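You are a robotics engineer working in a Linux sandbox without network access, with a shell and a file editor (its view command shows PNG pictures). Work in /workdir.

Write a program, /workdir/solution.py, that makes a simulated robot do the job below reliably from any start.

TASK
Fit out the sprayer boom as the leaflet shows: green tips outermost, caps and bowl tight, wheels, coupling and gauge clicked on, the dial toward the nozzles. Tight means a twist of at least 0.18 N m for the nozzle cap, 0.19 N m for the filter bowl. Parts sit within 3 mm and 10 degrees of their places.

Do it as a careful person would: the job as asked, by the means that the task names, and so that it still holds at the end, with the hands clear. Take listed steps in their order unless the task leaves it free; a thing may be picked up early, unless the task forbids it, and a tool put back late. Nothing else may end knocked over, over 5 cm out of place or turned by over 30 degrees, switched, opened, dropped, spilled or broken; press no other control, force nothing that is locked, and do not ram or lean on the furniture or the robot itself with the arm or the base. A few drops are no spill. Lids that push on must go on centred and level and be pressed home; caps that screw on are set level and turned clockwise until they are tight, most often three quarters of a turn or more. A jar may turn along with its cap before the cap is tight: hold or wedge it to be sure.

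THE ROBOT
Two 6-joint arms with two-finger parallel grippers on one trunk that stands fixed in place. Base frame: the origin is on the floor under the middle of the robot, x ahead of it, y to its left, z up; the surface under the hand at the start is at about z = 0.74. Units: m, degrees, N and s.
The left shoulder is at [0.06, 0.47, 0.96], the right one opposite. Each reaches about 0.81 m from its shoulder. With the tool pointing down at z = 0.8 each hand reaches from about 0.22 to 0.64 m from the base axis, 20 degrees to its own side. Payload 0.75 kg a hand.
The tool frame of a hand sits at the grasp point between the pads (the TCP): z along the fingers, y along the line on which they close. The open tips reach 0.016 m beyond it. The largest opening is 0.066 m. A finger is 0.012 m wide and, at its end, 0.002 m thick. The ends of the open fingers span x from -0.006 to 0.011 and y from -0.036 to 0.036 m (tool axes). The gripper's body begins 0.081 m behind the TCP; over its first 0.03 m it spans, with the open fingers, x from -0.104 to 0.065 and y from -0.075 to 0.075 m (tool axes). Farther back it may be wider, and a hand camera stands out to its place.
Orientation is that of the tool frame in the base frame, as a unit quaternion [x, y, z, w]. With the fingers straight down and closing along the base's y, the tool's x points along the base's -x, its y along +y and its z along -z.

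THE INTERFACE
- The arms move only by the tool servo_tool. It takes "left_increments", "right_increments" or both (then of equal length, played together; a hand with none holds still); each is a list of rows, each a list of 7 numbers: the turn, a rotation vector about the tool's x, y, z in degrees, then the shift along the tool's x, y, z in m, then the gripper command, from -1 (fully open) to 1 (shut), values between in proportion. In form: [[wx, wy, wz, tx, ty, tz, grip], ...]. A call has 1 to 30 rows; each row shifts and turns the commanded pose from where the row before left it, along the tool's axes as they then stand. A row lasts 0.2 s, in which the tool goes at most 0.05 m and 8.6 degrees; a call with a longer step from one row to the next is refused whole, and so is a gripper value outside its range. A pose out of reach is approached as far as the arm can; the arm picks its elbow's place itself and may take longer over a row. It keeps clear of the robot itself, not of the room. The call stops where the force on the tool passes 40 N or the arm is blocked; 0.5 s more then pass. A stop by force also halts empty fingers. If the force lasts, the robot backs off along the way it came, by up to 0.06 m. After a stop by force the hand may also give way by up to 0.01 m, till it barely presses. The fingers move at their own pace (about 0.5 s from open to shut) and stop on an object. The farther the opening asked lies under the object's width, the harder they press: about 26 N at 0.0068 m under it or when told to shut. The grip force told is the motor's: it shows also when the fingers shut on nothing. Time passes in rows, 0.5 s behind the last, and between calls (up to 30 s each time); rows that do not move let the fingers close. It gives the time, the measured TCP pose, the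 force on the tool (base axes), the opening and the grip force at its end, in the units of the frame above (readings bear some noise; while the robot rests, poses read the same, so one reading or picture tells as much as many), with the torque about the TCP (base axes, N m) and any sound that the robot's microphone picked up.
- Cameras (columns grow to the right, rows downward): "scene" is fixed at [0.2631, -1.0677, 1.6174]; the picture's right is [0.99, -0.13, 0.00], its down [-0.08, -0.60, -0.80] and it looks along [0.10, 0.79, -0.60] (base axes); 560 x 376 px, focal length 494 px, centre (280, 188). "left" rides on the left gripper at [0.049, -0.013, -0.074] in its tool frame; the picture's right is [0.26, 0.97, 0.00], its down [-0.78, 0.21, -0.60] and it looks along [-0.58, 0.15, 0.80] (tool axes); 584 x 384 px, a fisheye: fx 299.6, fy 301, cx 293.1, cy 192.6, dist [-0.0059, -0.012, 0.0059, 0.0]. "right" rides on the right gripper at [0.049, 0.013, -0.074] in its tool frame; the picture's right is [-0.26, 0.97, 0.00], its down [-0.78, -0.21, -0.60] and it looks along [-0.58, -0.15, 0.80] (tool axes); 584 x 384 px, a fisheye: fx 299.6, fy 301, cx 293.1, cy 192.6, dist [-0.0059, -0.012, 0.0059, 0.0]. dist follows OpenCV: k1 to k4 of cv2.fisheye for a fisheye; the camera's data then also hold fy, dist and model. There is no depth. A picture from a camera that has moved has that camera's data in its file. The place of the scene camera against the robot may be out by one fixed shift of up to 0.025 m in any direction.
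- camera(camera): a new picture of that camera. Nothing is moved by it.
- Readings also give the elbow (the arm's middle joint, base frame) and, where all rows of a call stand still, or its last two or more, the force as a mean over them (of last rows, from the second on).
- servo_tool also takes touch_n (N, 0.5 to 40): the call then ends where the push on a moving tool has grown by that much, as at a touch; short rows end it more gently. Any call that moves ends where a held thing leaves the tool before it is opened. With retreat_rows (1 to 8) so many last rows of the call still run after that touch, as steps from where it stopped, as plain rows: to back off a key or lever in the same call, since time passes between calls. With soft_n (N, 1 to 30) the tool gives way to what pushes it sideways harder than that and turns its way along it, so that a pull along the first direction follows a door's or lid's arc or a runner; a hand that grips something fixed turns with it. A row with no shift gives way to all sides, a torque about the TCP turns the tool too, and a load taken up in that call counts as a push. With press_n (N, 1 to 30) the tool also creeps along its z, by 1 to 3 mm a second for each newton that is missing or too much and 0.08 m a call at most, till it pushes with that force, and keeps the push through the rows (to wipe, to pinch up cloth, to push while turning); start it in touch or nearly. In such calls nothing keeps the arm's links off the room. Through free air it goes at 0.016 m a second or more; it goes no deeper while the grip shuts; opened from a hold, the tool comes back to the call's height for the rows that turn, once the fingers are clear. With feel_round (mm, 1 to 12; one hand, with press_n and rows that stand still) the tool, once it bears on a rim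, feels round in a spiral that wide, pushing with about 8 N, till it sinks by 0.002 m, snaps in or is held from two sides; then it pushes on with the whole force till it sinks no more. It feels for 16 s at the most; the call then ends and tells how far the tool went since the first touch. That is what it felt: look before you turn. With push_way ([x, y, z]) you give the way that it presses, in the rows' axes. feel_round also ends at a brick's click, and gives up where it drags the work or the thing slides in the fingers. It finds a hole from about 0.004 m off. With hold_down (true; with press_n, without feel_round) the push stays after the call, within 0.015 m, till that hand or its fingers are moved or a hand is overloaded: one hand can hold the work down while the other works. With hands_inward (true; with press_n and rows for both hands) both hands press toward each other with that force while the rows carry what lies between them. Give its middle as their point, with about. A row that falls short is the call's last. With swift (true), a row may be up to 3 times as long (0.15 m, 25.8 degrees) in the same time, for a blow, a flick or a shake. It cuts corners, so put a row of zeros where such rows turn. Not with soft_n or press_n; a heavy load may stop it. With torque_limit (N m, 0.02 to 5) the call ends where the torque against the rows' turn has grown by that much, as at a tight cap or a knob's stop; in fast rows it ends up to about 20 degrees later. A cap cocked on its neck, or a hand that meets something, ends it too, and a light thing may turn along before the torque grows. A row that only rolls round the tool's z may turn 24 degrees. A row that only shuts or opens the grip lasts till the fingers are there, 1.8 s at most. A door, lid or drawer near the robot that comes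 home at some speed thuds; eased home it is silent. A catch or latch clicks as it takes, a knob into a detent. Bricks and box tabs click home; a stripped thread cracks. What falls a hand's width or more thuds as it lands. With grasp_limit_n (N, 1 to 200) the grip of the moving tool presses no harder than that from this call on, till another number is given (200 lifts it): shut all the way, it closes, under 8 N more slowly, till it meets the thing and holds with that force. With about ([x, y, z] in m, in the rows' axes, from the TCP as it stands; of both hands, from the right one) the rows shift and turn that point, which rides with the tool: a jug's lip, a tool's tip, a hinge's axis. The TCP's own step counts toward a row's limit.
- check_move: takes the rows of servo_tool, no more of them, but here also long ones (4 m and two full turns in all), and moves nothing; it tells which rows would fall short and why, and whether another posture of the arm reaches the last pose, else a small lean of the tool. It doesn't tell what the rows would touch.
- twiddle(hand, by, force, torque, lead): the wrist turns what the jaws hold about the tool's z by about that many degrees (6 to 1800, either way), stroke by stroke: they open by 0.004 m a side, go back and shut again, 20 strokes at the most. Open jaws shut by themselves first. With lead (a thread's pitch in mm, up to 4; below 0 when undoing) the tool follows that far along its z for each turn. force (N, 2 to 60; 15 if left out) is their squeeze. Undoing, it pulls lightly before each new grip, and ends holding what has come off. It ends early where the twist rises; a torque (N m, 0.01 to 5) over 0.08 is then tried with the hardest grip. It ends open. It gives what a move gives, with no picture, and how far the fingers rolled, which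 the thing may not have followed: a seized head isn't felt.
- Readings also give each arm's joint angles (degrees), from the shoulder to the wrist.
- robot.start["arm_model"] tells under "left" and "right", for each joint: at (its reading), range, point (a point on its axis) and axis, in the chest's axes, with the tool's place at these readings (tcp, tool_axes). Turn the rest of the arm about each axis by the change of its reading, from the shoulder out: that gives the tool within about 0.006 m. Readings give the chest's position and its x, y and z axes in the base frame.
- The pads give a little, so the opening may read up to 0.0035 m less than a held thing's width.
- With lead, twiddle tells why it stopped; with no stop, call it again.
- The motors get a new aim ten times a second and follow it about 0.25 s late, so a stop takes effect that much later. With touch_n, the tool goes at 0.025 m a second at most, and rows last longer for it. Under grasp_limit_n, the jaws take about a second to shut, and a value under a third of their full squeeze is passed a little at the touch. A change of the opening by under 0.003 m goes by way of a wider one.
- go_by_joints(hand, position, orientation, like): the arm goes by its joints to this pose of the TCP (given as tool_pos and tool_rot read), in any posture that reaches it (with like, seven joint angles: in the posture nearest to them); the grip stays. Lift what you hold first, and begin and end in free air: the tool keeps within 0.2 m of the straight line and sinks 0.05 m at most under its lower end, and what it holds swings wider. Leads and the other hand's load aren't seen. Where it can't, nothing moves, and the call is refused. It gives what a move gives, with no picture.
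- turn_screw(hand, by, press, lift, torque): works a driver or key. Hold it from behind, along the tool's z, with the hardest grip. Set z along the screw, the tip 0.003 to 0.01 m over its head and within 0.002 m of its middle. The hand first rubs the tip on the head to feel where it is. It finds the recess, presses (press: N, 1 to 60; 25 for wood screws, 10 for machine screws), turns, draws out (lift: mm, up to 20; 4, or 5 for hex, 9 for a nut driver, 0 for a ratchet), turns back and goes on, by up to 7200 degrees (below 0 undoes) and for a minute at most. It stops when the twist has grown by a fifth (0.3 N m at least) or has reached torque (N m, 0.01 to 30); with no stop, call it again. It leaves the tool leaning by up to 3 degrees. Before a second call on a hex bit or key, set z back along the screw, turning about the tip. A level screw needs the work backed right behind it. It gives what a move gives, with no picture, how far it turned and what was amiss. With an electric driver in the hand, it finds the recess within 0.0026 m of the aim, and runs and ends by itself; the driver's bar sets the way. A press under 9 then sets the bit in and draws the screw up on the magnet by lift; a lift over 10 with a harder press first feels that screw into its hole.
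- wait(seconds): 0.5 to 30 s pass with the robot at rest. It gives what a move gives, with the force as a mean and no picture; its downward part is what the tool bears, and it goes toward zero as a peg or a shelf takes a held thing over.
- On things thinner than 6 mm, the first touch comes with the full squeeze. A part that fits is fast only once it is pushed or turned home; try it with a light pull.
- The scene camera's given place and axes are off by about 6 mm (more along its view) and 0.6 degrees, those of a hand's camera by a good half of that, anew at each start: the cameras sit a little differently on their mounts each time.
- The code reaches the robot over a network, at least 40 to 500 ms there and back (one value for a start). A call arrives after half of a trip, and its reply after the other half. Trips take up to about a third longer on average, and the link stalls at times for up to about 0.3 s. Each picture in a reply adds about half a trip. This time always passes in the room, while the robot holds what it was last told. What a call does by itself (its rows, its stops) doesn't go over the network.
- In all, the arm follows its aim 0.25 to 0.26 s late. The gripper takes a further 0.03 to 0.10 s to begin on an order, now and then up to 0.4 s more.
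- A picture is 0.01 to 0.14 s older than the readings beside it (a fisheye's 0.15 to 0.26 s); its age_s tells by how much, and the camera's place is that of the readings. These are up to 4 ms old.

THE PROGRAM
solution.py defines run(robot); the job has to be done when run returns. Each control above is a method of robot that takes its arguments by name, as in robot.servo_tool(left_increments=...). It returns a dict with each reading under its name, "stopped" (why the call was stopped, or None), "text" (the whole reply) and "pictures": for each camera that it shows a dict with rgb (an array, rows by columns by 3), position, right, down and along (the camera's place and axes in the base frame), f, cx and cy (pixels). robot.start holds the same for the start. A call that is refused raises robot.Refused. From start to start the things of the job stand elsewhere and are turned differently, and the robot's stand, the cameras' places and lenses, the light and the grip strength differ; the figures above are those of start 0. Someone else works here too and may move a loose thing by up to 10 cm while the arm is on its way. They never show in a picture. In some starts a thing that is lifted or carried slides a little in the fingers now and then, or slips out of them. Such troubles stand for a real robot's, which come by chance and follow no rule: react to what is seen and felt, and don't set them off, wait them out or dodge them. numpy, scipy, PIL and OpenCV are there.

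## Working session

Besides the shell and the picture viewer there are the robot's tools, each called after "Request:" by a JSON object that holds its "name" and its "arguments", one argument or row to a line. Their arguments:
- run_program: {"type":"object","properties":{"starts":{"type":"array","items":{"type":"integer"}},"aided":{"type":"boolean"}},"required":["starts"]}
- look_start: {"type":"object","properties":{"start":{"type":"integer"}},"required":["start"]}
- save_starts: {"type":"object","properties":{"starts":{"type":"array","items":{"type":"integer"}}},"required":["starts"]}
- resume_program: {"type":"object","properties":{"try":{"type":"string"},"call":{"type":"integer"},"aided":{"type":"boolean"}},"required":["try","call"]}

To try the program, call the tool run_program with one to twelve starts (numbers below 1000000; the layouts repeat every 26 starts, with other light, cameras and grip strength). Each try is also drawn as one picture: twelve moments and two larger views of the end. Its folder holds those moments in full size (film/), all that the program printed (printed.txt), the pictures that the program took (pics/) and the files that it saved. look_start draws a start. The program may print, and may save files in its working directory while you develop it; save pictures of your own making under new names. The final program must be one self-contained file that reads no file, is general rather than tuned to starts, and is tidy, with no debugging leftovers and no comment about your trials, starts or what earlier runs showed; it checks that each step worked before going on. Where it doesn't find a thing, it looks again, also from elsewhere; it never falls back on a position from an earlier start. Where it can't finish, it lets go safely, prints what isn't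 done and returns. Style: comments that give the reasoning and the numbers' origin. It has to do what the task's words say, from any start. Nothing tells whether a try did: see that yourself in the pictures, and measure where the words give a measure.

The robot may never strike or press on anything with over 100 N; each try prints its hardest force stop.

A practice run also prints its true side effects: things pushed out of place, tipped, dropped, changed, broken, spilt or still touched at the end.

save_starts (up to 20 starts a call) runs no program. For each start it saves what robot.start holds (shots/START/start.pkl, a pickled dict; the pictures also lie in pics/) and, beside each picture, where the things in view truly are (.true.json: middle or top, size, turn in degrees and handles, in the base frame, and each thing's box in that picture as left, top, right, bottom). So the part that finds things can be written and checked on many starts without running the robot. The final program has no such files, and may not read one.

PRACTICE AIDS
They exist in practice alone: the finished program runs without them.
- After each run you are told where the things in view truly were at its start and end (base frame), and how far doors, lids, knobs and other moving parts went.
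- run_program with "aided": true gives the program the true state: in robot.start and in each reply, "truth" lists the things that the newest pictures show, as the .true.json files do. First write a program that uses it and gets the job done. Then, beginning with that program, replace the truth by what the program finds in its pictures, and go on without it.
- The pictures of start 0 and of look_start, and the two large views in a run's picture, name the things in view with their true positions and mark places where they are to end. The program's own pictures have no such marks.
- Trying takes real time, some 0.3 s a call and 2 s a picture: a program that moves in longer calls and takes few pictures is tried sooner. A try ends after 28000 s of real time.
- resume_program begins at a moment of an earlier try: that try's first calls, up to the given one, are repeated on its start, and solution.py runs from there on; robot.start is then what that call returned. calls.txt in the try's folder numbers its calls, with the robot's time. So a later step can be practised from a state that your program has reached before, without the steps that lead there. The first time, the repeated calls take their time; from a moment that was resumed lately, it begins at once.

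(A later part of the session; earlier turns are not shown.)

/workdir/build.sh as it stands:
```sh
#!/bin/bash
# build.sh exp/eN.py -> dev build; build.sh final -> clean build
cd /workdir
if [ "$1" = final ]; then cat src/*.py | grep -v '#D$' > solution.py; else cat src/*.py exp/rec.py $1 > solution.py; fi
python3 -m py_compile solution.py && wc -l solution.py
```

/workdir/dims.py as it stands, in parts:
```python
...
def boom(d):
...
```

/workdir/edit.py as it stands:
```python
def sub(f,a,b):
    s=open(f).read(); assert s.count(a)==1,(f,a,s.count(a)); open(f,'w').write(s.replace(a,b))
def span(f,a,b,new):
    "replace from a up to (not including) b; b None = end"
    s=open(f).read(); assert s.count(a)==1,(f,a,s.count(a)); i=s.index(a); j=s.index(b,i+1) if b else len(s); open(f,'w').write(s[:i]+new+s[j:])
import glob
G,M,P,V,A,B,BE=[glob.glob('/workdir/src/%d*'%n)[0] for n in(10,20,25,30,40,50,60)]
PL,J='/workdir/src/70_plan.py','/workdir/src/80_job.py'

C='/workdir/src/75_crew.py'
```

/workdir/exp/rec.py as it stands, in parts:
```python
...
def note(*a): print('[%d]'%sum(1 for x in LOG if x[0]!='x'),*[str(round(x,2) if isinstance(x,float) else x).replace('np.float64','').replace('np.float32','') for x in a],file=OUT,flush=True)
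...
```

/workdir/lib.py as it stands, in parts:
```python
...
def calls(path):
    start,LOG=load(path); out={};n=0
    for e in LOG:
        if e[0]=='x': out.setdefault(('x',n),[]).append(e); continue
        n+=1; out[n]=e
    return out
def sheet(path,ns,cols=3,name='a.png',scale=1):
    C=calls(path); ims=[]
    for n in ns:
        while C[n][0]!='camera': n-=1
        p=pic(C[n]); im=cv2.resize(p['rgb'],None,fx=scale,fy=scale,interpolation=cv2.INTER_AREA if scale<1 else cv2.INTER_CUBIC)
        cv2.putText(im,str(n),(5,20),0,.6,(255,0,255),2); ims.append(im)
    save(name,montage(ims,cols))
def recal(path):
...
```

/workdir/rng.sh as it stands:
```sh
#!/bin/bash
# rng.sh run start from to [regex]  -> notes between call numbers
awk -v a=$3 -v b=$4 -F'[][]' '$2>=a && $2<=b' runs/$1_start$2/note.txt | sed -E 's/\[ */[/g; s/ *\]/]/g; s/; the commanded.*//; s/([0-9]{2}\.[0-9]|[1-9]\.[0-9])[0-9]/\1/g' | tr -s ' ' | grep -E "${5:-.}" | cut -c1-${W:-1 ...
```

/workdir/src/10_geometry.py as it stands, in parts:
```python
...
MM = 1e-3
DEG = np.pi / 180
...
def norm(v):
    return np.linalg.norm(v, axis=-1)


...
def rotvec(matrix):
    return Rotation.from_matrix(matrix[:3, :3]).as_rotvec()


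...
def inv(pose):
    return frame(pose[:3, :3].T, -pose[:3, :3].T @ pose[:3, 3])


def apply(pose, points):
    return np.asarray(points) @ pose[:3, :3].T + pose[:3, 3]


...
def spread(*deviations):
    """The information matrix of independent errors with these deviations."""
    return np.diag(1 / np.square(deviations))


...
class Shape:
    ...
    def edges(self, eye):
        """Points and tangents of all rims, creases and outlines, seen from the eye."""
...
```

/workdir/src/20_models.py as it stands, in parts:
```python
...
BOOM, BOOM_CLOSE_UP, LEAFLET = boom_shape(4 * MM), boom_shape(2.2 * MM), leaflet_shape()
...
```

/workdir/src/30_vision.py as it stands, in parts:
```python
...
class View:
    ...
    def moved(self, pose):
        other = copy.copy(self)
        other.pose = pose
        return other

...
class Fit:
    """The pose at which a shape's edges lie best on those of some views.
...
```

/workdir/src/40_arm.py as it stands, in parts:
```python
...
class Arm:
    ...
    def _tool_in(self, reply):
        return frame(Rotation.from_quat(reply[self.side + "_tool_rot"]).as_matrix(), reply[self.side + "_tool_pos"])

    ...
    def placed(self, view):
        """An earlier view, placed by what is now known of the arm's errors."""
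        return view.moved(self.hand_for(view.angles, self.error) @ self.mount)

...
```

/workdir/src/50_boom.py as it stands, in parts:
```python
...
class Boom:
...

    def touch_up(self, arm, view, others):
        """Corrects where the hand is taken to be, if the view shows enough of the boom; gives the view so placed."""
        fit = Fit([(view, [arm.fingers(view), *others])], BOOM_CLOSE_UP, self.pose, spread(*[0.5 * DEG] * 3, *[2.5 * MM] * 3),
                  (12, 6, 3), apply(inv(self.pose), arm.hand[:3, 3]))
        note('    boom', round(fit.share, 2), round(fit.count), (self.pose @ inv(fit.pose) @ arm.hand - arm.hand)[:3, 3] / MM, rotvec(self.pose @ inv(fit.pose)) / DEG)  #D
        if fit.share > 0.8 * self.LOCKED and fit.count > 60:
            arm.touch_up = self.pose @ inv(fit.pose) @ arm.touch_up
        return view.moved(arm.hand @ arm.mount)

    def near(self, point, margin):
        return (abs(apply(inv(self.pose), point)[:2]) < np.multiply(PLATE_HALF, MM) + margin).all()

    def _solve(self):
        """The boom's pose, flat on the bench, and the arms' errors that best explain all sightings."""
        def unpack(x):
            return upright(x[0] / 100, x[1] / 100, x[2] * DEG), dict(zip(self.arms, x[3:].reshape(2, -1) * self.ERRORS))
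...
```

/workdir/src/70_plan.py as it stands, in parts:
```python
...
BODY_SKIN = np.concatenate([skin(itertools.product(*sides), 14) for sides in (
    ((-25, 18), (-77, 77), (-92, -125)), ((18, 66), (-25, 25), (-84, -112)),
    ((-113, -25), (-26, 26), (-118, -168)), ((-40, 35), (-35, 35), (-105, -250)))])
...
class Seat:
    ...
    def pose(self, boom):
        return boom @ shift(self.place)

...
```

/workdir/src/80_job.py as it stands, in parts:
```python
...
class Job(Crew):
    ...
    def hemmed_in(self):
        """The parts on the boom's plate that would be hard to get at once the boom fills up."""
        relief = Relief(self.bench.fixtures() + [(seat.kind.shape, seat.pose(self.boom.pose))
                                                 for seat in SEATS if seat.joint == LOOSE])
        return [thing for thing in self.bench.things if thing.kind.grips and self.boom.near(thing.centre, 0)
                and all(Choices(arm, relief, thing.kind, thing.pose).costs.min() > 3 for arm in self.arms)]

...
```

```bash
cd /workdir && export OMP_NUM_THREADS=1 && cat > ed9.py <<'E'
from edit import *
span(B,'    def touch_up(self','    def near(self','''    def touch_up(self, arm, view, others):
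        """Corrects where the hand is taken to be, if the view shows enough of the boom; gives the view so placed.

        The calibration is good to about 1 mm, so a fit that asks for over 4 mm has caught the wrong edges.
        """
        view = arm.placed(view)
        fingers = arm.fingers(view)
        pivot = (inv(self.pose) @ fingers[1])[:3, 3]
        fit = Fit([(view, [fingers, *others])], BOOM_CLOSE_UP, self.pose, spread(*[0.3 * DEG] * 3, *[1 * MM] * 3), (6, 3), pivot)
        note('    boom', round(fit.share, 2), round(fit.count), -apply(fit.pose - self.pose, pivot) / MM, rotvec(self.pose @ inv(fit.pose)) / DEG)  #D
        if fit.share > 0.8 * self.LOCKED and fit.count > 60 and norm(apply(fit.pose - self.pose, pivot)) < 4 * MM:
            arm.touch_up = self.pose @ inv(fit.pose)
        return view.moved(arm.hand @ arm.mount)

''')
sub(J,"self.boom.near(thing.centre, 0)","self.boom.near(thing.centre, 15 * MM)")
E
python3 ed9.py; grep -n "def apply" -A4 src/10*; ./build.sh exp/e6.py; python3 lint.py
```

```text
83:def apply(pose, points):
84-    return np.asarray(points) @ pose[:3, :3].T + pose[:3, 3]
85-
86-
87-def turn_about(point, turn):
2279 solution.py
unknown attrs ['_replace', 'as_matrix', 'as_rotvec', 'camera', 'cost', 'default_rng', 'end', 'equations', 'format_exc', 'from_matrix', 'from_quat', 'from_rotvec', 'normal', 'process_time', 'servo_tool', 'simplices', 'time', 'x']
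unused ['__getattr__']
```

Request:
{"name": "run_program", "arguments": {
  "starts": [53,79,57,83,64,116,70,96,105,109,122,56],
  "aided": true
}}

```text
start 53: the program ran to its end; ended at 1915 s after 993 calls; force stops 0; side effects: none; picture: runs/016_start53/film.png
truly, at the start (base frame, m): nozzle strainer middle [0.332, 0.249, 0.754], turned -83.0 degrees; green spray tip middle [0.499, -0.071, 0.761], turned -109.0 degrees; nozzle strainer middle [0.618, 0.125, 0.754], turned 45.0 degrees; red spray tip middle [0.416, 0.136, 0.748], turned -121.0 degrees; nozzle strainer middle [0.489, 0.41, 0.754], turned -81.0 degrees; red spray tip middle [0.606, -0.025, 0.751], turned -60.0 degrees; nozzle strainer middle [0.336, -0.034, 0.754], turned 23.0 degrees; green spray tip middle [0.624, 0.046, 0.751], turned -176.0 degrees; filter screen middle [0.615, -0.236, 0.766], turned 88.0 degrees; nozzle cap middle [0.342, 0.296, 0.749], turned -172.0 degrees; nozzle cap middle [0.375, 0.151, 0.749], turned -84.0 degrees; nozzle cap middle [0.679, 0.144, 0.749], turned 91.0 degrees; nozzle cap middle [0.294, 0.145, 0.749], turned 133.0 degrees; filter bowl middle [0.366, -0.359, 0.77], turned 80.0 degrees; valve wheel middle [0.316, -0.11, 0.75], turned 111.0 degrees; valve wheel middle [0.622, -0.185, 0.75], turned 66.0 degrees
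truly, at the end (base frame, m): red spray tip middle [0.434, -0.03, 0.823], turned -152.0 degrees; red spray tip middle [0.435, -0.13, 0.823], turned -143.0 degrees; green spray tip middle [0.435, -0.229, 0.823], turned -164.0 degrees; nozzle cap middle [0.435, -0.23, 0.813], turned 84.0 degrees; nozzle cap middle [0.435, -0.03, 0.813], turned 140.0 degrees; nozzle cap middle [0.435, -0.13, 0.813], turned -148.0 degrees; filter bowl middle [0.519, -0.038, 0.819], turned 42.0 degrees; valve wheel middle [0.478, 0.02, 0.809], turned 133.0 degrees; valve wheel middle [0.478, -0.18, 0.809], turned 37.0 degrees; pressure gauge middle [0.519, -0.112, 0.829], turned -90.0 degrees; hose coupling middle [0.519, 0.085, 0.815], turned 100.0 degrees; gauge block middle [0.535, -0.44, 0.75], turned -90.0 degrees
The boom is fitted out.

start 79: the program ran to its end; ended at 2138 s after 1033 calls; force stops 0; side effects: none; picture: runs/016_start79/film.png
truly, at the start (base frame, m): nozzle strainer middle [0.332, 0.248, 0.754], turned -83.0 degrees; green spray tip middle [0.499, -0.071, 0.761], turned -109.0 degrees; nozzle strainer middle [0.618, 0.125, 0.754], turned 45.0 degrees; red spray tip middle [0.416, 0.136, 0.748], turned -121.0 degrees; nozzle strainer middle [0.489, 0.41, 0.754], turned -81.0 degrees; red spray tip middle [0.606, -0.025, 0.751], turned -60.0 degrees; nozzle strainer middle [0.336, -0.034, 0.754], turned 23.0 degrees; green spray tip middle [0.624, 0.046, 0.751], turned -176.0 degrees; filter screen middle [0.615, -0.236, 0.766], turned 88.0 degrees; nozzle cap middle [0.342, 0.296, 0.749], turned -172.0 degrees; nozzle cap middle [0.375, 0.151, 0.749], turned -84.0 degrees; nozzle cap middle [0.679, 0.144, 0.749], turned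 91.0 degrees; nozzle cap middle [0.295, 0.145, 0.749], turned 133.0 degrees; filter bowl middle [0.366, -0.359, 0.77], turned 80.0 degrees; valve wheel middle [0.316, -0.11, 0.75], turned 111.0 degrees; valve wheel middle [0.622, -0.185, 0.75], turned 66.0 degrees
truly, at the end (base frame, m): red spray tip middle [0.435, -0.13, 0.823], turned -57.0 degrees; red spray tip middle [0.435, -0.03, 0.823], turned -154.0 degrees; green spray tip middle [0.436, -0.23, 0.823], turned 180.0 degrees; nozzle cap middle [0.435, -0.23, 0.813], turned -19.0 degrees; nozzle cap middle [0.435, -0.03, 0.813], turned 151.0 degrees; nozzle cap middle [0.435, -0.13, 0.813], turned -40.0 degrees; nozzle cap middle [0.435, 0.07, 0.813], turned -113.0 degrees; filter bowl middle [0.519, -0.038, 0.819], turned 175.0 degrees; valve wheel middle [0.478, 0.02, 0.809], turned 133.0 degrees; valve wheel middle [0.478, -0.18, 0.809], turned 36.0 degrees; pressure gauge middle [0.519, -0.112, 0.829], turned -89.0 degrees; hose coupling middle [0.519, 0.085, 0.815], turned -156.0 degrees; gauge block middle [0.535, -0.44, 0.75], turned -90.0 degrees
Setback: the strainer is no longer where it was.
Setback: the red tip is not in the hand as it should be.
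Setback: the red tip is no longer where it was.
The boom is fitted out.

start 57: the program ran to its end; ended at 1741 s after 924 calls; force stops 0; side effects: none; picture: runs/016_start57/film.png
truly, at the start (base frame, m): nozzle strainer middle [0.342, 0.354, 0.754], turned -33.0 degrees; green spray tip middle [0.282, 0.046, 0.751], turned 2.0 degrees; nozzle strainer middle [0.519, 0.465, 0.754], turned -172.0 degrees; red spray tip middle [0.317, 0.418, 0.751], turned -75.0 degrees; nozzle strainer middle [0.61, 0.186, 0.754], turned 44.0 degrees; red spray tip middle [0.632, 0.389, 0.751], turned 151.0 degrees; nozzle strainer middle [0.621, 0.018, 0.754], turned -168.0 degrees; green spray tip middle [0.498, 0.326, 0.748], turned 63.0 degrees; filter screen middle [0.375, -0.412, 0.766], turned -46.0 degrees; nozzle cap middle [0.331, 0.213, 0.749], turned -156.0 degrees; nozzle cap middle [0.357, 0.134, 0.749], turned 136.0 degrees; nozzle cap middle [0.607, 0.322, 0.749], turned -155.0 degrees; nozzle cap middle [0.327, 0.283, 0.749], turned -92.0 degrees; filter bowl middle [0.397, -0.267, 0.77], turned 176.0 degrees; valve wheel middle [0.311, -0.155, 0.75], turned -51.0 degrees; valve wheel middle [0.46, -0.28, 0.75], turned -60.0 degrees
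truly, at the end (base frame, m): red spray tip middle [0.434, -0.03, 0.823], turned 138.0 degrees; green spray tip middle [0.435, -0.13, 0.823], turned 122.0 degrees; nozzle cap middle [0.435, -0.13, 0.813], turned -120.0 degrees; nozzle cap middle [0.435, -0.03, 0.813], turned -131.0 degrees; nozzle cap middle [0.435, 0.17, 0.813], turned -110.0 degrees; nozzle cap middle [0.435, 0.07, 0.813], turned 125.0 degrees; filter bowl middle [0.519, 0.062, 0.819], turned -109.0 degrees; valve wheel middle [0.478, 0.12, 0.809], turned 48.0 degrees; valve wheel middle [0.478, -0.08, 0.809], turned 48.0 degrees; pressure gauge middle [0.519, -0.012, 0.829], turned -90.0 degrees; hose coupling middle [0.519, 0.185, 0.815], turned 127.0 degrees; tip block middle [0.45, 0.345, 0.747], turned -90.0 degrees; strainer block middle [0.535, 0.345, 0.748], turned -90.0 degrees; gauge block middle [0.535, -0.34, 0.75], turned -90.0 degrees
The boom is fitted out.

start 83: the program ran to its end; ended at 1809 s after 949 calls; force stops 0; side effects: none; picture: runs/016_start83/film.png
truly, at the start (base frame, m): nozzle strainer middle [0.342, 0.354, 0.754], turned -33.0 degrees; green spray tip middle [0.282, 0.046, 0.751], turned 2.0 degrees; nozzle strainer middle [0.519, 0.465, 0.754], turned -172.0 degrees; red spray tip middle [0.317, 0.418, 0.751], turned -75.0 degrees; nozzle strainer middle [0.61, 0.186, 0.754], turned 44.0 degrees; red spray tip middle [0.632, 0.389, 0.751], turned 151.0 degrees; nozzle strainer middle [0.621, 0.018, 0.754], turned -168.0 degrees; green spray tip middle [0.498, 0.326, 0.748], turned 63.0 degrees; filter screen middle [0.375, -0.412, 0.766], turned -46.0 degrees; nozzle cap middle [0.331, 0.213, 0.749], turned -156.0 degrees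; nozzle cap middle [0.357, 0.134, 0.749], turned 136.0 degrees; nozzle cap middle [0.607, 0.322, 0.749], turned -155.0 degrees; nozzle cap middle [0.327, 0.283, 0.749], turned -92.0 degrees; filter bowl middle [0.397, -0.267, 0.77], turned 176.0 degrees; valve wheel middle [0.311, -0.155, 0.75], turned -51.0 degrees; valve wheel middle [0.46, -0.28, 0.75], turned -60.0 degrees
truly, at the end (base frame, m): red spray tip middle [0.435, -0.03, 0.823], turned 149.0 degrees; green spray tip middle [0.435, -0.13, 0.823], turned 54.0 degrees; nozzle cap middle [0.435, 0.17, 0.813], turned -83.0 degrees; nozzle cap middle [0.435, -0.13, 0.813], turned 67.0 degrees; nozzle cap middle [0.435, -0.03, 0.813], turned -97.0 degrees; filter bowl middle [0.519, 0.062, 0.819], turned 139.0 degrees; valve wheel middle [0.478, 0.12, 0.809], turned -108.0 degrees; valve wheel middle [0.478, -0.08, 0.809], turned 60.0 degrees; pressure gauge middle [0.519, -0.012, 0.829], turned -90.0 degrees; hose coupling middle [0.519, 0.185, 0.815], turned 19.0 degrees; tip block middle [0.45, 0.345, 0.747], turned -90.0 degrees; strainer block middle [0.536, 0.345, 0.748], turned -90.0 degrees; gauge block middle [0.535, -0.34, 0.75], turned -90.0 degrees
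Setback: the green tip has slid too far in the fingers.
The boom is fitted out.

start 64: the program ran to its end; ended at 2278 s after 1016 calls; force stops 0; side effects: none; picture: runs/016_start64/film.png
truly, at the start (base frame, m): nozzle strainer middle [0.401, 0.369, 0.754], turned 145.0 degrees; green spray tip middle [0.584, 0.018, 0.748], turned -91.0 degrees; nozzle strainer middle [0.637, 0.019, 0.754], turned 3.0 degrees; red spray tip middle [0.601, 0.185, 0.751], turned 110.0 degrees; nozzle strainer middle [0.352, 0.06, 0.754], turned -157.0 degrees; nozzle strainer middle [0.601, 0.111, 0.754], turned -169.0 degrees; green spray tip middle [0.393, 0.304, 0.751], turned -58.0 degrees; filter screen middle [0.629, -0.243, 0.766], turned -154.0 degrees; nozzle cap middle [0.373, 0.17, 0.749], turned -167.0 degrees; nozzle cap middle [0.639, 0.39, 0.749], turned 178.0 degrees; nozzle cap middle [0.333, -0.028, 0.749], turned -172.0 degrees; nozzle cap middle [0.319, -0.128, 0.749], turned -112.0 degrees; filter bowl middle [0.58, -0.357, 0.77], turned -78.0 degrees; valve wheel middle [0.356, -0.227, 0.75], turned -39.0 degrees; valve wheel middle [0.323, -0.388, 0.75], turned 143.0 degrees; pressure gauge middle [0.628, -0.092, 0.778], turned 160.0 degrees
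truly, at the end (base frame, m): green spray tip middle [0.436, -0.23, 0.823], turned 161.0 degrees; red spray tip middle [0.435, -0.13, 0.823], turned 99.0 degrees; red spray tip middle [0.435, -0.03, 0.823], turned 1.0 degrees; green spray tip middle [0.435, 0.071, 0.823], turned -127.0 degrees; nozzle cap middle [0.435, 0.07, 0.813], turned -41.0 degrees; nozzle cap middle [0.435, -0.23, 0.813], turned 104.0 degrees; nozzle cap middle [0.435, -0.13, 0.813], turned -76.0 degrees; nozzle cap middle [0.435, -0.03, 0.813], turned -7.0 degrees; filter bowl middle [0.519, -0.038, 0.819], turned 36.0 degrees; valve wheel middle [0.478, 0.02, 0.809], turned -109.0 degrees; valve wheel middle [0.478, -0.18, 0.809], turned 23.0 degrees; pressure gauge middle [0.519, -0.112, 0.829], turned -90.0 degrees; hose coupling middle [0.519, 0.085, 0.815], turned -4.0 degrees; gauge block middle [0.535, -0.44, 0.75], turned -90.0 degrees; tip block middle [0.45, 0.245, 0.747], turned -90.0 degrees
Setback: the right hand has met something.
Setback: the strainer at 150 mm along the boom does not go on.
The boom is fitted out.

start 116: the program ran to its end; ended at 1973 s after 947 calls; force stops 0; side effects: none; picture: runs/016_start116/film.png
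truly, at the start (base frame, m): nozzle strainer middle [0.401, 0.369, 0.754], turned 145.0 degrees; green spray tip middle [0.584, 0.018, 0.748], turned -91.0 degrees; nozzle strainer middle [0.637, 0.019, 0.754], turned 3.0 degrees; red spray tip middle [0.601, 0.185, 0.751], turned 110.0 degrees; nozzle strainer middle [0.352, 0.06, 0.754], turned -157.0 degrees; nozzle strainer middle [0.601, 0.111, 0.754], turned -169.0 degrees; green spray tip middle [0.393, 0.304, 0.751], turned -58.0 degrees; filter screen middle [0.629, -0.243, 0.766], turned -154.0 degrees; nozzle cap middle [0.373, 0.17, 0.749], turned -167.0 degrees; nozzle cap middle [0.639, 0.39, 0.749], turned 178.0 degrees; nozzle cap middle [0.333, -0.028, 0.749], turned -172.0 degrees; nozzle cap middle [0.319, -0.128, 0.749], turned -112.0 degrees; filter bowl middle [0.58, -0.357, 0.77], turned -78.0 degrees; valve wheel middle [0.356, -0.227, 0.75], turned -39.0 degrees; valve wheel middle [0.323, -0.388, 0.75], turned 143.0 degrees; pressure gauge middle [0.628, -0.092, 0.778], turned 160.0 degrees
truly, at the end (base frame, m): green spray tip middle [0.683, -0.065, 0.749], turned 101.0 degrees; nozzle strainer middle [0.435, -0.23, 0.803], turned 112.0 degrees; red spray tip middle [0.435, -0.13, 0.823], turned 102.0 degrees; red spray tip middle [0.435, -0.031, 0.823], turned 5.0 degrees; green spray tip middle [0.435, 0.071, 0.823], turned -113.0 degrees; nozzle cap middle [0.435, 0.07, 0.813], turned 60.0 degrees; nozzle cap middle [0.639, 0.39, 0.749], turned 178.0 degrees; nozzle cap middle [0.435, -0.13, 0.813], turned -75.0 degrees; nozzle cap middle [0.435, -0.03, 0.813], turned 9.0 degrees; filter bowl middle [0.519, -0.038, 0.819], turned 35.0 degrees; valve wheel middle [0.478,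 0.02, 0.809], turned -108.0 degrees; valve wheel middle [0.478, -0.18, 0.809], turned 96.0 degrees; pressure gauge middle [0.519, -0.112, 0.829], turned -90.0 degrees; hose coupling middle [0.519, 0.085, 0.815], turned 24.0 degrees; gauge block middle [0.535, -0.44, 0.75], turned -90.0 degrees; tip block middle [0.45, 0.245, 0.747], turned -90.0 degrees
Setback: the left hand has met something.
Setback: the strainer is no longer where it was.
Setback: the strainer is no longer where it was.
Setback: the left arm was stopped on its way.
Setback: no hand gets at the green tip.
Setback: no hand gets at the green tip.
Setback: no hand gets at the green tip.
Setback: no hand gets at the green tip.
Setback: no hand gets at the green tip.
Setback: no hand gets at the green tip.
Not done: green tip at -150 mm along the boom; cap at -150 mm along the boom.

start 70: the program ran to its end; ended at 1990 s after 955 calls; force stops 0; side effects: none; picture: runs/016_start70/film.png
truly, at the start (base frame, m): nozzle strainer middle [0.638, 0.204, 0.754], turned 4.0 degrees; green spray tip middle [0.277, -0.023, 0.751], turned -162.0 degrees; nozzle strainer middle [0.408, 0.314, 0.754], turned -49.0 degrees; red spray tip middle [0.486, 0.122, 0.748], turned 107.0 degrees; nozzle strainer middle [0.705, 0.246, 0.754], turned -157.0 degrees; red spray tip middle [0.622, 0.136, 0.751], turned 70.0 degrees; nozzle strainer middle [0.64, -0.029, 0.754], turned 75.0 degrees; filter screen middle [0.584, -0.348, 0.766], turned 58.0 degrees; nozzle cap middle [0.285, 0.229, 0.749], turned 116.0 degrees; nozzle cap middle [0.307, 0.331, 0.749], turned 115.0 degrees; nozzle cap middle [0.31, -0.208, 0.749], turned -102.0 degrees; nozzle cap middle [0.488, 0.356, 0.749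], turned 3.0 degrees; filter bowl middle [0.439, -0.56, 0.77], turned 149.0 degrees; valve wheel middle [0.346, -0.051, 0.75], turned -122.0 degrees; valve wheel middle [0.336, -0.332, 0.75], turned -36.0 degrees; pressure gauge middle [0.708, -0.31, 0.778], turned -121.0 degrees
truly, at the end (base frame, m): green spray tip middle [0.435, 0.021, 0.823], turned -55.0 degrees; red spray tip middle [0.436, -0.18, 0.823], turned 15.0 degrees; red spray tip middle [0.435, -0.08, 0.823], turned 50.0 degrees; green spray tip middle [0.436, -0.28, 0.823], turned 78.0 degrees; filter screen middle [0.519, -0.088, 0.814], turned -8.0 degrees; nozzle cap middle [0.435, -0.18, 0.813], turned -77.0 degrees; nozzle cap middle [0.435, -0.28, 0.813], turned -77.0 degrees; nozzle cap middle [0.435, -0.08, 0.813], turned -52.0 degrees; nozzle cap middle [0.435, 0.02, 0.813], turned 78.0 degrees; filter bowl middle [0.519, -0.088, 0.819], turned -128.0 degrees; valve wheel middle [0.478, -0.03, 0.809], turned -132.0 degrees; valve wheel middle [0.478, -0.23, 0.809], turned 36.0 degrees; pressure gauge middle [0.519, -0.162, 0.829], turned -90.0 degrees; hose coupling middle [0.519, 0.035, 0.815], turned -97.0 degrees; gauge block middle [0.535, -0.49, 0.75], turned -90.0 degrees
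Setback: the red tip has slid too far in the fingers.
Setback: the green tip is no longer where it was.
The boom is fitted out.

start 96: the program ran to its end; ended at 1800 s after 902 calls; force stops 0; side effects: none; picture: runs/016_start96/film.png
truly, at the start (base frame, m): nozzle strainer middle [0.638, 0.204, 0.754], turned 4.0 degrees; green spray tip middle [0.277, -0.023, 0.751], turned -162.0 degrees; nozzle strainer middle [0.409, 0.314, 0.754], turned -49.0 degrees; red spray tip middle [0.486, 0.121, 0.748], turned 107.0 degrees; nozzle strainer middle [0.706, 0.246, 0.754], turned -157.0 degrees; red spray tip middle [0.622, 0.136, 0.751], turned 70.0 degrees; nozzle strainer middle [0.64, -0.029, 0.754], turned 75.0 degrees; green spray tip middle [0.586, -0.037, 0.751], turned 87.0 degrees; filter screen middle [0.584, -0.348, 0.766], turned 58.0 degrees; nozzle cap middle [0.285, 0.229, 0.749], turned 116.0 degrees; nozzle cap middle [0.308, 0.331, 0.749], turned 115.0 degrees; nozzle cap middle [0.31, -0.208, 0.749], turned -102.0 degrees; nozzle cap middle [0.488, 0.356, 0.749], turned 3.0 degrees; filter bowl middle [0.439, -0.561, 0.77], turned 149.0 degrees; valve wheel middle [0.346, -0.051, 0.75], turned -122.0 degrees; valve wheel middle [0.335, -0.332, 0.75], turned -36.0 degrees
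truly, at the end (base frame, m): green spray tip middle [0.435, 0.019, 0.823], turned -58.0 degrees; red spray tip middle [0.435, -0.08, 0.823], turned 37.0 degrees; nozzle cap middle [0.435, -0.18, 0.813], turned -79.0 degrees; nozzle cap middle [0.435, -0.28, 0.813], turned -147.0 degrees; nozzle cap middle [0.435, -0.08, 0.813], turned 35.0 degrees; nozzle cap middle [0.435, 0.02, 0.813], turned 65.0 degrees; filter bowl middle [0.519, -0.088, 0.819], turned -119.0 degrees; valve wheel middle [0.478, -0.03, 0.809], turned 180.0 degrees; valve wheel middle [0.478, -0.23, 0.809], turned 36.0 degrees; pressure gauge middle [0.519, -0.162, 0.829], turned -91.0 degrees; hose coupling middle [0.519, 0.035, 0.815], turned -95.0 degrees; gauge block middle [0.535, -0.49, 0.75], turned -90.0 degrees
Setback: the green tip is no longer where it was.
The boom is fitted out.

start 105: the program ran to its end; ended at 2107 s after 950 calls; force stops 0; side effects: none; picture: runs/016_start105/film.png
truly, at the start (base frame, m): nozzle strainer middle [0.332, 0.248, 0.754], turned -83.0 degrees; green spray tip middle [0.499, -0.071, 0.761], turned -109.0 degrees; nozzle strainer middle [0.618, 0.125, 0.754], turned 45.0 degrees; red spray tip middle [0.416, 0.136, 0.748], turned -121.0 degrees; nozzle strainer middle [0.489, 0.41, 0.754], turned -81.0 degrees; red spray tip middle [0.606, -0.025, 0.751], turned -60.0 degrees; nozzle strainer middle [0.336, -0.034, 0.754], turned 23.0 degrees; green spray tip middle [0.624, 0.046, 0.751], turned -176.0 degrees; filter screen middle [0.615, -0.236, 0.766], turned 88.0 degrees; nozzle cap middle [0.342, 0.296, 0.749], turned -172.0 degrees; nozzle cap middle [0.375, 0.151, 0.749], turned -84.0 degrees; nozzle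 cap middle [0.679, 0.144, 0.749], turned 91.0 degrees; nozzle cap middle [0.295, 0.145, 0.749], turned 133.0 degrees; filter bowl middle [0.366, -0.359, 0.77], turned 80.0 degrees; valve wheel middle [0.316, -0.11, 0.75], turned 111.0 degrees; valve wheel middle [0.622, -0.185, 0.75], turned 66.0 degrees
truly, at the end (base frame, m): red spray tip middle [0.435, -0.03, 0.823], turned 95.0 degrees; red spray tip middle [0.435, -0.13, 0.823], turned -2.0 degrees; green spray tip middle [0.435, -0.23, 0.823], turned 172.0 degrees; nozzle cap middle [0.435, -0.23, 0.813], turned 104.0 degrees; nozzle cap middle [0.435, -0.03, 0.813], turned 67.0 degrees; nozzle cap middle [0.435, -0.13, 0.813], turned -75.0 degrees; nozzle cap middle [0.435, 0.07, 0.813], turned -121.0 degrees; filter bowl middle [0.519, -0.038, 0.819], turned 37.0 degrees; valve wheel middle [0.478, 0.02, 0.809], turned 133.0 degrees; valve wheel middle [0.478, -0.18, 0.809], turned 37.0 degrees; pressure gauge middle [0.519, -0.112, 0.829], turned -90.0 degrees; hose coupling middle [0.519, 0.085, 0.815], turned -167.0 degrees; gauge block middle [0.535, -0.44, 0.75], turned -90.0 degrees
The boom is fitted out.

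start 109: the program ran to its end; ended at 1800 s after 926 calls; force stops 0; side effects: none; picture: runs/016_start109/film.png
truly, at the start (base frame, m): nozzle strainer middle [0.342, 0.354, 0.754], turned -33.0 degrees; green spray tip middle [0.282, 0.046, 0.751], turned 2.0 degrees; nozzle strainer middle [0.519, 0.465, 0.754], turned -172.0 degrees; red spray tip middle [0.317, 0.418, 0.751], turned -75.0 degrees; nozzle strainer middle [0.61, 0.186, 0.754], turned 44.0 degrees; red spray tip middle [0.632, 0.389, 0.751], turned 151.0 degrees; nozzle strainer middle [0.621, 0.018, 0.754], turned -168.0 degrees; green spray tip middle [0.498, 0.326, 0.748], turned 63.0 degrees; filter screen middle [0.375, -0.412, 0.766], turned -46.0 degrees; nozzle cap middle [0.331, 0.213, 0.749], turned -156.0 degrees; nozzle cap middle [0.357, 0.135, 0.749], turned 136.0 degrees; nozzle cap middle [0.607, 0.323, 0.749], turned -155.0 degrees; nozzle cap middle [0.327, 0.283, 0.749], turned -92.0 degrees; filter bowl middle [0.398, -0.267, 0.77], turned 176.0 degrees; valve wheel middle [0.311, -0.155, 0.75], turned -51.0 degrees; valve wheel middle [0.46, -0.28, 0.75], turned -60.0 degrees
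truly, at the end (base frame, m): red spray tip middle [0.435, -0.029, 0.823], turned 133.0 degrees; green spray tip middle [0.435, -0.13, 0.823], turned 153.0 degrees; nozzle cap middle [0.435, -0.13, 0.813], turned 49.0 degrees; nozzle cap middle [0.435, 0.07, 0.813], turned -64.0 degrees; nozzle cap middle [0.435, -0.03, 0.813], turned -99.0 degrees; nozzle cap middle [0.435, 0.17, 0.813], turned -51.0 degrees; filter bowl middle [0.519, 0.062, 0.819], turned -119.0 degrees; valve wheel middle [0.478, 0.12, 0.809], turned 48.0 degrees; valve wheel middle [0.478, -0.08, 0.809], turned -132.0 degrees; pressure gauge middle [0.519, -0.012, 0.829], turned -90.0 degrees; hose coupling middle [0.519, 0.185, 0.815], turned -14.0 degrees; tip block middle [0.45, 0.345, 0.747], turned -90.0 degrees; strainer block middle [0.535, 0.345, 0.748], turned -90.0 degrees; gauge block middle [0.535, -0.34, 0.75], turned -90.0 degrees
The boom is fitted out.

start 122: the program ran to its end; ended at 1960 s after 974 calls; force stops 0; side effects: none; picture: runs/016_start122/film.png
truly, at the start (base frame, m): nozzle strainer middle [0.638, 0.204, 0.754], turned 4.0 degrees; green spray tip middle [0.277, -0.023, 0.751], turned -162.0 degrees; nozzle strainer middle [0.409, 0.314, 0.754], turned -49.0 degrees; red spray tip middle [0.486, 0.121, 0.748], turned 107.0 degrees; nozzle strainer middle [0.706, 0.246, 0.754], turned -157.0 degrees; red spray tip middle [0.622, 0.136, 0.751], turned 70.0 degrees; nozzle strainer middle [0.64, -0.029, 0.754], turned 75.0 degrees; green spray tip middle [0.586, -0.037, 0.751], turned 87.0 degrees; filter screen middle [0.584, -0.348, 0.766], turned 58.0 degrees; nozzle cap middle [0.285, 0.229, 0.749], turned 116.0 degrees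; nozzle cap middle [0.308, 0.331, 0.749], turned 115.0 degrees; nozzle cap middle [0.31, -0.208, 0.749], turned -102.0 degrees; nozzle cap middle [0.488, 0.356, 0.749], turned 3.0 degrees; filter bowl middle [0.439, -0.561, 0.77], turned 149.0 degrees; valve wheel middle [0.346, -0.051, 0.75], turned -122.0 degrees; valve wheel middle [0.335, -0.332, 0.75], turned -36.0 degrees
truly, at the end (base frame, m): red spray tip middle [0.435, -0.18, 0.823], turned 61.0 degrees; red spray tip middle [0.436, -0.08, 0.823], turned 60.0 degrees; green spray tip middle [0.435, -0.28, 0.823], turned 56.0 degrees; filter screen middle [0.519, -0.089, 0.814], turned -14.0 degrees; nozzle cap middle [0.435, -0.18, 0.813], turned -76.0 degrees; nozzle cap middle [0.435, -0.28, 0.813], turned -80.0 degrees; nozzle cap middle [0.435, -0.08, 0.813], turned 92.0 degrees; nozzle cap middle [0.435, 0.02, 0.813], turned 81.0 degrees; filter bowl middle [0.519, -0.088, 0.819], turned -85.0 degrees; valve wheel middle [0.478, -0.03, 0.809], turned -120.0 degrees; valve wheel middle [0.478, -0.23, 0.809], turned -60.0 degrees; pressure gauge middle [0.519, -0.162, 0.829], turned -90.0 degrees; hose coupling middle [0.519, 0.035, 0.815], turned 122.0 degrees; gauge block middle [0.535, -0.49, 0.75], turned -90.0 degrees
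Setback: the strainer is no longer where it was.
Setback: the strainer at -50 mm along the boom does not go on.
Setback: the green tip is no longer where it was.
Setback: the coupling is no longer where it was.
The boom is fitted out.

start 56: the program ran to its end; ended at 1956 s after 964 calls; force stops 0; side effects: none; picture: runs/016_start56/film.png
truly, at the start (base frame, m): nozzle strainer middle [0.354, 0.093, 0.754], turned 105.0 degrees; green spray tip middle [0.388, 0.145, 0.751], turned -81.0 degrees; nozzle strainer middle [0.59, 0.162, 0.754], turned -17.0 degrees; red spray tip middle [0.469, -0.005, 0.761], turned 134.0 degrees; nozzle strainer middle [0.597, 0.208, 0.754], turned 113.0 degrees; red spray tip middle [0.549, 0.049, 0.761], turned -23.0 degrees; nozzle strainer middle [0.62, -0.029, 0.754], turned 107.0 degrees; green spray tip middle [0.63, 0.092, 0.751], turned 64.0 degrees; filter screen middle [0.294, -0.316, 0.766], turned 106.0 degrees; nozzle cap middle [0.282, 0.057, 0.749], turned 7.0 degrees; nozzle cap middle [0.423, 0.389, 0.749], turned -153.0 degrees; nozzle cap middle [0.369, 0.311, 0.749], turned 150.0 degrees; nozzle cap middle [0.303, 0.126, 0.749], turned -69.0 degrees; filter bowl middle [0.315, -0.17, 0.77], turned -155.0 degrees; valve wheel middle [0.483, -0.346, 0.75], turned 129.0 degrees; valve wheel middle [0.378, -0.371, 0.75], turned 13.0 degrees
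truly, at the end (base frame, m): green spray tip middle [0.435, 0.07, 0.823], turned 117.0 degrees; red spray tip middle [0.434, -0.03, 0.823], turned 109.0 degrees; red spray tip middle [0.435, -0.13, 0.823], turned -106.0 degrees; green spray tip middle [0.435, -0.229, 0.823], turned -7.0 degrees; nozzle cap middle [0.435, -0.03, 0.813], turned 177.0 degrees; nozzle cap middle [0.435, -0.23, 0.813], turned 95.0 degrees; nozzle cap middle [0.435, -0.13, 0.813], turned -80.0 degrees; nozzle cap middle [0.435, 0.07, 0.813], turned 92.0 degrees; filter bowl middle [0.519, -0.038, 0.819], turned -95.0 degrees; valve wheel middle [0.478, 0.02, 0.809], turned 83.0 degrees; valve wheel middle [0.478, -0.18, 0.809], turned -72.0 degrees; pressure gauge middle [0.519, -0.112, 0.829], turned -90.0 degrees; hose coupling middle [0.519, 0.085, 0.815], turned 68.0 degrees; gauge block middle [0.535, -0.44, 0.75], turned -90.0 degrees; tip block middle [0.45, 0.245, 0.747], turned -90.0 degrees
Setback: no hand gets at the red tip.
Setback: the valve wheel is no longer where it was.
Setback: the gauge is no longer where it was.
The boom is fitted out.
```

```bash
cd /workdir; cp -r src bak/src_016; grep -n "TROUBLE" runs/016_start116/note.txt | cut -d: -f2 | head -12; n=$(grep "was stopped" runs/016_start116/note.txt | sed 's/\[//;s/\].*//'); W=200 ./rng.sh 016 116 $((n-25)) $((n+40)) "pick|moved|TROUBLE|shut|feel|settle|held|!" | sed -E 's/ z\[[^]]*\]//' | head -40
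```

```text
[192] TROUBLE the left hand has met something
[197] TROUBLE in tidy_up the left hand has met something
[201] TROUBLE in tidy_up the left hand has met something
[206] TROUBLE in tidy_up the left hand has met something
[217] TROUBLE the strainer is no longer where it was
[227] TROUBLE the strainer is no longer where it was
[368] TROUBLE the left arm was stopped on its way
[384] TROUBLE no hand gets at the green tip
[388] TROUBLE no hand gets at the green tip
[392] TROUBLE no hand gets at the green tip
[396] TROUBLE no hand gets at the green tip
[400] TROUBLE no hand gets at the green tip
[350] pick green tip [0.59 0.01 0.75] left rescue 8.9 pitch 42 lean 42 open 16.8
[355] moved [-7.3 -3.3 10.3] [-29.5 103.8 8.1] tilt 108 TRUE [-3.5 3.3 1.2] tilt 107 yaw -91
[355] pick green tip [0.59 0.01 0.75] left rescue 16.4 pitch 118 lean 32 open 24.5
[359] moved [0.11 0.5 -0.43] [2.0 -3.0 2.3] tilt 104 TRUE [-3.6 2.3 1.] tilt 107 yaw -91
[360] settle [1.1 1.1 2.9] [-6.1 3.2 1.5]
[361] settle [-0.86 -1.5 -1.1] [3.8 -4.3 -2.8]
[362] settle [-3.0 -1.1 -0.65] [0.1 -0.4 1.6]
[363] settle [-1.2 1.4 0.61] [5.4 -3.3 0.7]
[364] settle [-0.28 1.4 0.08] [2.6 -1.1 -1.7]
[365] settle [0.31 -0.23 -0.39] [-6.5 5.1 1.]
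[366] shut 17.4 24.7 pinch [1.9 1.6 -0.39]
[368] ! stopped in row 15 (left hand): the held thing left the tool
[368] TROUBLE the left arm was stopped on its way
[384] moved [-11.0 -8.0 -0.95] [13.8 -32.9 88.5] tilt 107 TRUE [-4.9 2.3 0.6] tilt 107 yaw 101
[384] TROUBLE no hand gets at the green tip
[388] moved [-1.5 -0.53 0.59] [1.4 1.4 4.1] tilt 108 TRUE [-3.3 2. 0.3] tilt 107 yaw 101
[388] TROUBLE no hand gets at the green tip
[392] moved [13.5 8.7 -1.1] [-26.6 39.7 -95.9] tilt 105 TRUE [-1.5 2.3 0.9] tilt 107 yaw 101
[392] TROUBLE no hand gets at the green tip
[396] moved [-15.4 -9.5 1.2] [21.7 -31.9 98.1] tilt 109 TRUE [-1.4 3.2 0.3] tilt 107 yaw 101
[396] TROUBLE no hand gets at the green tip
[400] moved [1.3 0.37 0.77] [0.89 2.8 1.9] tilt 111 TRUE [-2.5 2.4 0.] tilt 107 yaw 101
[400] TROUBLE no hand gets at the green tip
[404] moved [1.4 0.94 -0.62] [-1.0 -1.3 -2.4] tilt 110 TRUE [-4. 2. 0.4] tilt 107 yaw 101
[404] TROUBLE no hand gets at the green tip
[404] pick cap [0.38 0.17 0.75] left direct 0.5 pitch 6 lean 6 open 39.0
```

```bash
cd /workdir && cat d2.py d10.py; W=200 ./rng.sh 016 116 170 207 "pick|moved|TROUBLE|shut|feel|settle|held|!" | sed -E 's/ z\[[^]]*\]//; s/dfoot.*TRUE/TRUE/' | head -24; grep -h -A14 "rescue" runs/016_start64/note.txt | grep -E "pick|shut|held|TROUBLE" | tr -s ' '| cut -c1-110
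```

```text
from lib import *
K={k.name:k for k in Bench.KINDS}
RUNS={1:'013_start27',2:'013_start28',4:'013_start30',5:'013_start31',12:'013_start38',17:'013_start43',18:'013_start44',6:'013_start6',13:'013_start13',14:'013_start14',15:'013_start15',16:'013_start16',7:'012_start7',9:'012_start9',10:'012_start10',11:'012_start11'}
def world(s):
    path='runs/'+RUNS[s]; f=path+'/things.pkl'
    if not os.path.exists(f):
        arms,B,V=recal(path); be=Bench(B); C=calls(path)
        n0=int([l for l in open(path+'/note.txt') if 'surveyed' in l][0].split(']')[0][1:])
        W=[V[n] for n in V if n<=n0]
        for a,v in W:
            if be.leaflet_edges<60 and v.shows(v.project(apply(B.pose,.22*EX))): be.find_leaflet(v,a.fingers(v))
        for a,v in W: be.notice(be.glance(v,a.fingers(v)))
        X=[e[2][0] for k in C if isinstance(k,tuple) for e in C[k]]
        for t in be.things:
            for name,p in X:
                if name==t.kind.name and norm(apply(p,t.kind.shape.centre)-t.centre)<.012: t.pose=p; break
        pickle.dump((load(path)[0],[p for _,p in be.leaflet],[(t.kind.name,t.pose) for t in be.things if t.sure]),open(f,'wb'))
    start,l,t=pickle.load(open(f,'rb')); arms=[Arm(Fake(start),h) for h in('left','right')]; B=Boom(arms); be=Bench(B)
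    B.pose,c=pickle.load(open(path+'/cal.pkl','rb'))
    for a,(e,m) in zip(arms,c): a.error,a.mount=e,m
    be.leaflet=[(LEAFLET,p) for p in l]; be.things=[Thing(K[n],p) for n,p in t]
    return arms,B,be
if __name__=='__main__':
  for s in map(int,sys.argv[1:]):
    arms,B,be=world(s)
    print(s,'boom',B.pose[:2,3],[(t.kind.name,*(apply(inv(B.pose),t.centre)[:2]/MM).round().astype(int).tolist(),'' if t.standing else 'L') for t in be.things if be.ground(t.centre)==TABLE_Z+10*MM])
from d2 import *
for s in map(int,sys.argv[1:]):
    arms,B,be=world(s); j=Job(arms[0].robot); j.arms,j.boom,j.bench=arms,B,be; t=time.time(); o=[]
    for th in j.hemmed_in():
        if s==16: th.pose=[e[2][0][1] for e in calls('runs/013_start16')['x',206]][0]
        pl=Planner(arms,be,th,next(x for x in SEATS if x.kind is th.kind)); m=pl.rescue(); h=pl.start@m.grasp.pose
        F=FineRelief(be.fixtures(),th.centre)
        o.append((th.kind.name,(apply(inv(B.pose),th.centre)[:2]/MM).round(),round(m.cost,1),m.arm.side,'clear',F.clearance(apply(h,hand_skin(m.grasp.opening,FINE_FINGER_SKIN))),'skew',pl.skew(h[:3,:3]).round(1),'lean',round(angle_between(h[:3,2],-UP)/DEG),m.grasp.pose[:3,3]/MM,round(m.grasp.opening/MM,1)))
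    print(s,round(time.time()-t),o)
import resource; print('MB',resource.getrusage(resource.RUSAGE_SELF).ru_maxrss//1024)
[170] pick strainer [0.64 0.02 0.75] left rescue 9.9 pitch 51 lean 51 open 26.0
[176] moved [0.96 -0.88 -0.36] [0.03 0.19 -0.] tilt 0 TRUE [-5.2 2.2 1.3] tilt 0 yaw 3
[176] pick strainer [0.64 0.02 0.75] left rescue 10.3 pitch 51 lean 51 open 26.0
[180] moved [-0.11 0.19 0.21] [0.04 -0. 0.] tilt 0 TRUE [-5.1 2. 1.1] tilt 0 yaw 3
[181] settle [-1.1 1.4 0.63] [-6.8 3.7 2.8]
[182] settle [0.16 1.5 0.18] [-6. 3.4 3.2]
[183] settle [0.14 0.89 0.14] [4.7 -2.6 -2.8]
[184] shut 19.7 25.7 pinch [-0.69 -0.93 -3.4]
[186] held 0.51 w 19.7 pinch [-0.45 0.44 -5.1] TRUE [-4.5 1.9 -0.3] tilt 1 yaw 3
[189] held 0.52 w 19.7 pinch [-0.43 0.44 -4.5] TRUE [-5.8 -0.5 1.2] tilt 1 yaw 83
[190] settle [-8.0 -2.8 -3.2] [-2. 2.5 11.6]
[191] settle [-7.8 -3.0 -3.2] [-0.1 2.5 15.2]
[192] TROUBLE the left hand has met something
[195] held 0.56 w 19.7 pinch [-0.36 0.5 -4.7] TRUE [-1.8 2.3 -0.3] tilt 1 yaw -78
[196] settle [-8.5 4.1 -4.1] [-4.9 2.3 13.9]
[197] TROUBLE in tidy_up the left hand has met something
[199] held 0.5 w 19.3 pinch [-0.86 0.22 -5.2] TRUE [-1.3 1.2 -0.9] tilt 4 yaw -80
[200] settle [-6.5 2.4 -6.3] [-3.1 0.3 12.9]
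[201] TROUBLE in tidy_up the left hand has met something
[204] held 0.46 w 18.9 pinch [-2.0 -0.08 -5.8] TRUE [-4.1 -2.7 -0.9] tilt 8 yaw 78
[205] settle [-10. 1.2 -2.7] [-3.2 5.7 12.1]
[206] TROUBLE in tidy_up the left hand has met something
[34] pick red tip [ 0.49 -0.01 0.76] right rescue 4.7 pitch 10 lean 11 open 17.27
[41] TROUBLE the right hand has met something
[41] pick red tip [ 0.49 -0.01 0.76] right rescue 5.0 pitch 15 lean 15 open 17.44
[51] shut 10.5 33.3 pinch [ 2.81 0.11 -4.52]
[195] pick strainer [0.64 0.02 0.75] left rescue 9.8 pitch 51 lean 51 open 26.03
[200] pick strainer [0.64 0.02 0.75] left rescue 10.7 pitch 53 lean 53 open 25.98
[207] shut 19.5 33.4 pinch [-0.42 0.29 -3.51]
[209] held 0.48 w 19.5 pinch [-1. 0.25 -6.66] dfoot [-0.54 -0.02 -3.2 ] drot [0.13 0.12 0.15] TRUE [-3.2 3.5 -
[212] held 0.46 w 19.5 pinch [-0.63 -0.03 -6.96] dfoot [ 0.49 -0.09 -0.48] drot [-0.22 0.43 0.32] TRUE [-3.1 -
[217] pick strainer [0.35 0.02 0.75] right direct 0.9 pitch 6 lean 6 open 29.0
[332] pick green tip [0.59 0.01 0.75] left rescue 16.5 pitch 118 lean 31 open 24.34
```

```bash
cd /workdir && export OMP_NUM_THREADS=1; python3 - <<'E'
from lib import *
path='runs/016_start116'; arms,B,V=recal(path); C=calls(path); a=arms[0]
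print(B.pose[:2,3], a.lean_limit/DEG)
for n in (183,190,191,196,200,205):
    a.reply=C[n][2]; a.tool=a._tool_in(a.reply); h=a.hand; P=apply(h,BODY_SKIN); k=P[:,2].argmin()
    print(n,'tip',h[:3,3].round(3).tolist(),'x',h[:3,0],'y',h[:3,1],'z',h[:3,2],'low',BODY_SKIN[k]/MM,P[k].round(3).tolist(),'q',a.angles/DEG)
    print('    ',a.reply['left_joint angles'],a.reply['left_wrist_torque'],a.force, [l for l in a.reply['text'].split('\n') if 'allow' in l][:1])
sheet(path,[189,195,199,204],2)
E
```

```text
[ 0.47 -0.08] 81.22537484393386
183 tip [0.644, 0.016, 0.763] x [-0.38  0.5  -0.78] y [0.75 0.66 0.06] z [ 0.54 -0.56 -0.63] low [ 66. -25. -84.] [0.555, 0.08, 0.763] q [-35.37  78.21  35.62 -28.62  17.38  36.7 ]
     [35.4, 67.0, 0.0, 46.8, 28.5, 17.5, -36.6] [0.01, -0.02, 0.04] [ 4.7 -2.6 -2.8] ["left joints allow a turn about the tool's z of: [140.0, -210.0]"]
190 tip [0.436, 0.175, 0.778] x [-0.55 -0.29 -0.78] y [-0.51  0.86  0.04] z [ 0.66  0.42 -0.62] low [ 66. -25. -84.] [0.357, 0.1, 0.777] q [ -58.36   54.37   83.79   61.53   63.19 -129.78]
     [58.3, 43.1, 0.0, 95.0, -61.4, 63.1, 129.6] [0.07, 0.04, -0.01] [-2.   2.5 11.6] ["left joints allow a turn about the tool's z of: [300.0, -40.0]"]
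191 tip [0.436, 0.175, 0.778] x [-0.55 -0.29 -0.78] y [-0.51  0.86  0.04] z [ 0.66  0.42 -0.62] low [ 66. -25. -84.] [0.357, 0.099, 0.777] q [ -58.36   54.38   83.75   61.47   63.17 -129.97]
     [58.3, 43.1, 0.0, 95.0, -61.5, 63.1, 129.8] [0.14, -0.13, 0.1] [-0.1  2.5 15.2] ["left joints allow a turn about the tool's z of: [300.0, -40.0]"]
196 tip [0.43, 0.168, 0.777] x [ 0.43  0.45 -0.78] y [ 0.77 -0.64  0.05] z [-0.47 -0.63 -0.62] low [ 66. -25. -84.] [0.478, 0.266, 0.776] q [-19.39  60.95  69.46 -50.49  77.39 134.05]
     [19.4, 49.8, 0.0, 80.7, 50.5, 77.4, -134.1] [-0.03, 0.24, -0.05] [-4.9  2.3 13.9] ["left joints allow a turn about the tool's z of: [40.0, -310.0]"]
200 tip [0.431, 0.17, 0.777] x [ 0.44  0.42 -0.79] y [ 0.77 -0.63  0.1 ] z [-0.46 -0.65 -0.61] low [ 66. -25. -84.] [0.479, 0.269, 0.773] q [-18.64  60.7   70.96 -52.17  76.45 137.59]
     [18.7, 49.5, 0.0, 82.0, 52.0, 76.5, -137.5] [-0.01, 0.09, -0.06] [-3.1  0.3 12.9] ["left joints allow a turn about the tool's z of: [30.0, -310.0]"]
205 tip [0.437, 0.177, 0.776] x [-0.58 -0.13 -0.81] y [-0.47  0.86  0.19] z [ 0.67  0.49 -0.56] low [ 66. -25. -84.] [0.355, 0.106, 0.765] q [ -59.28   57.87   80.08   62.12   69.   -122.24]
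     [59.2, 46.6, 0.0, 91.4, -62.1, 68.9, 122.2] [0.18, -0.04, 0.06] [-3.2  5.7 12.1] ["left joints allow a turn about the tool's z of: [290.0, -50.0]"]
```

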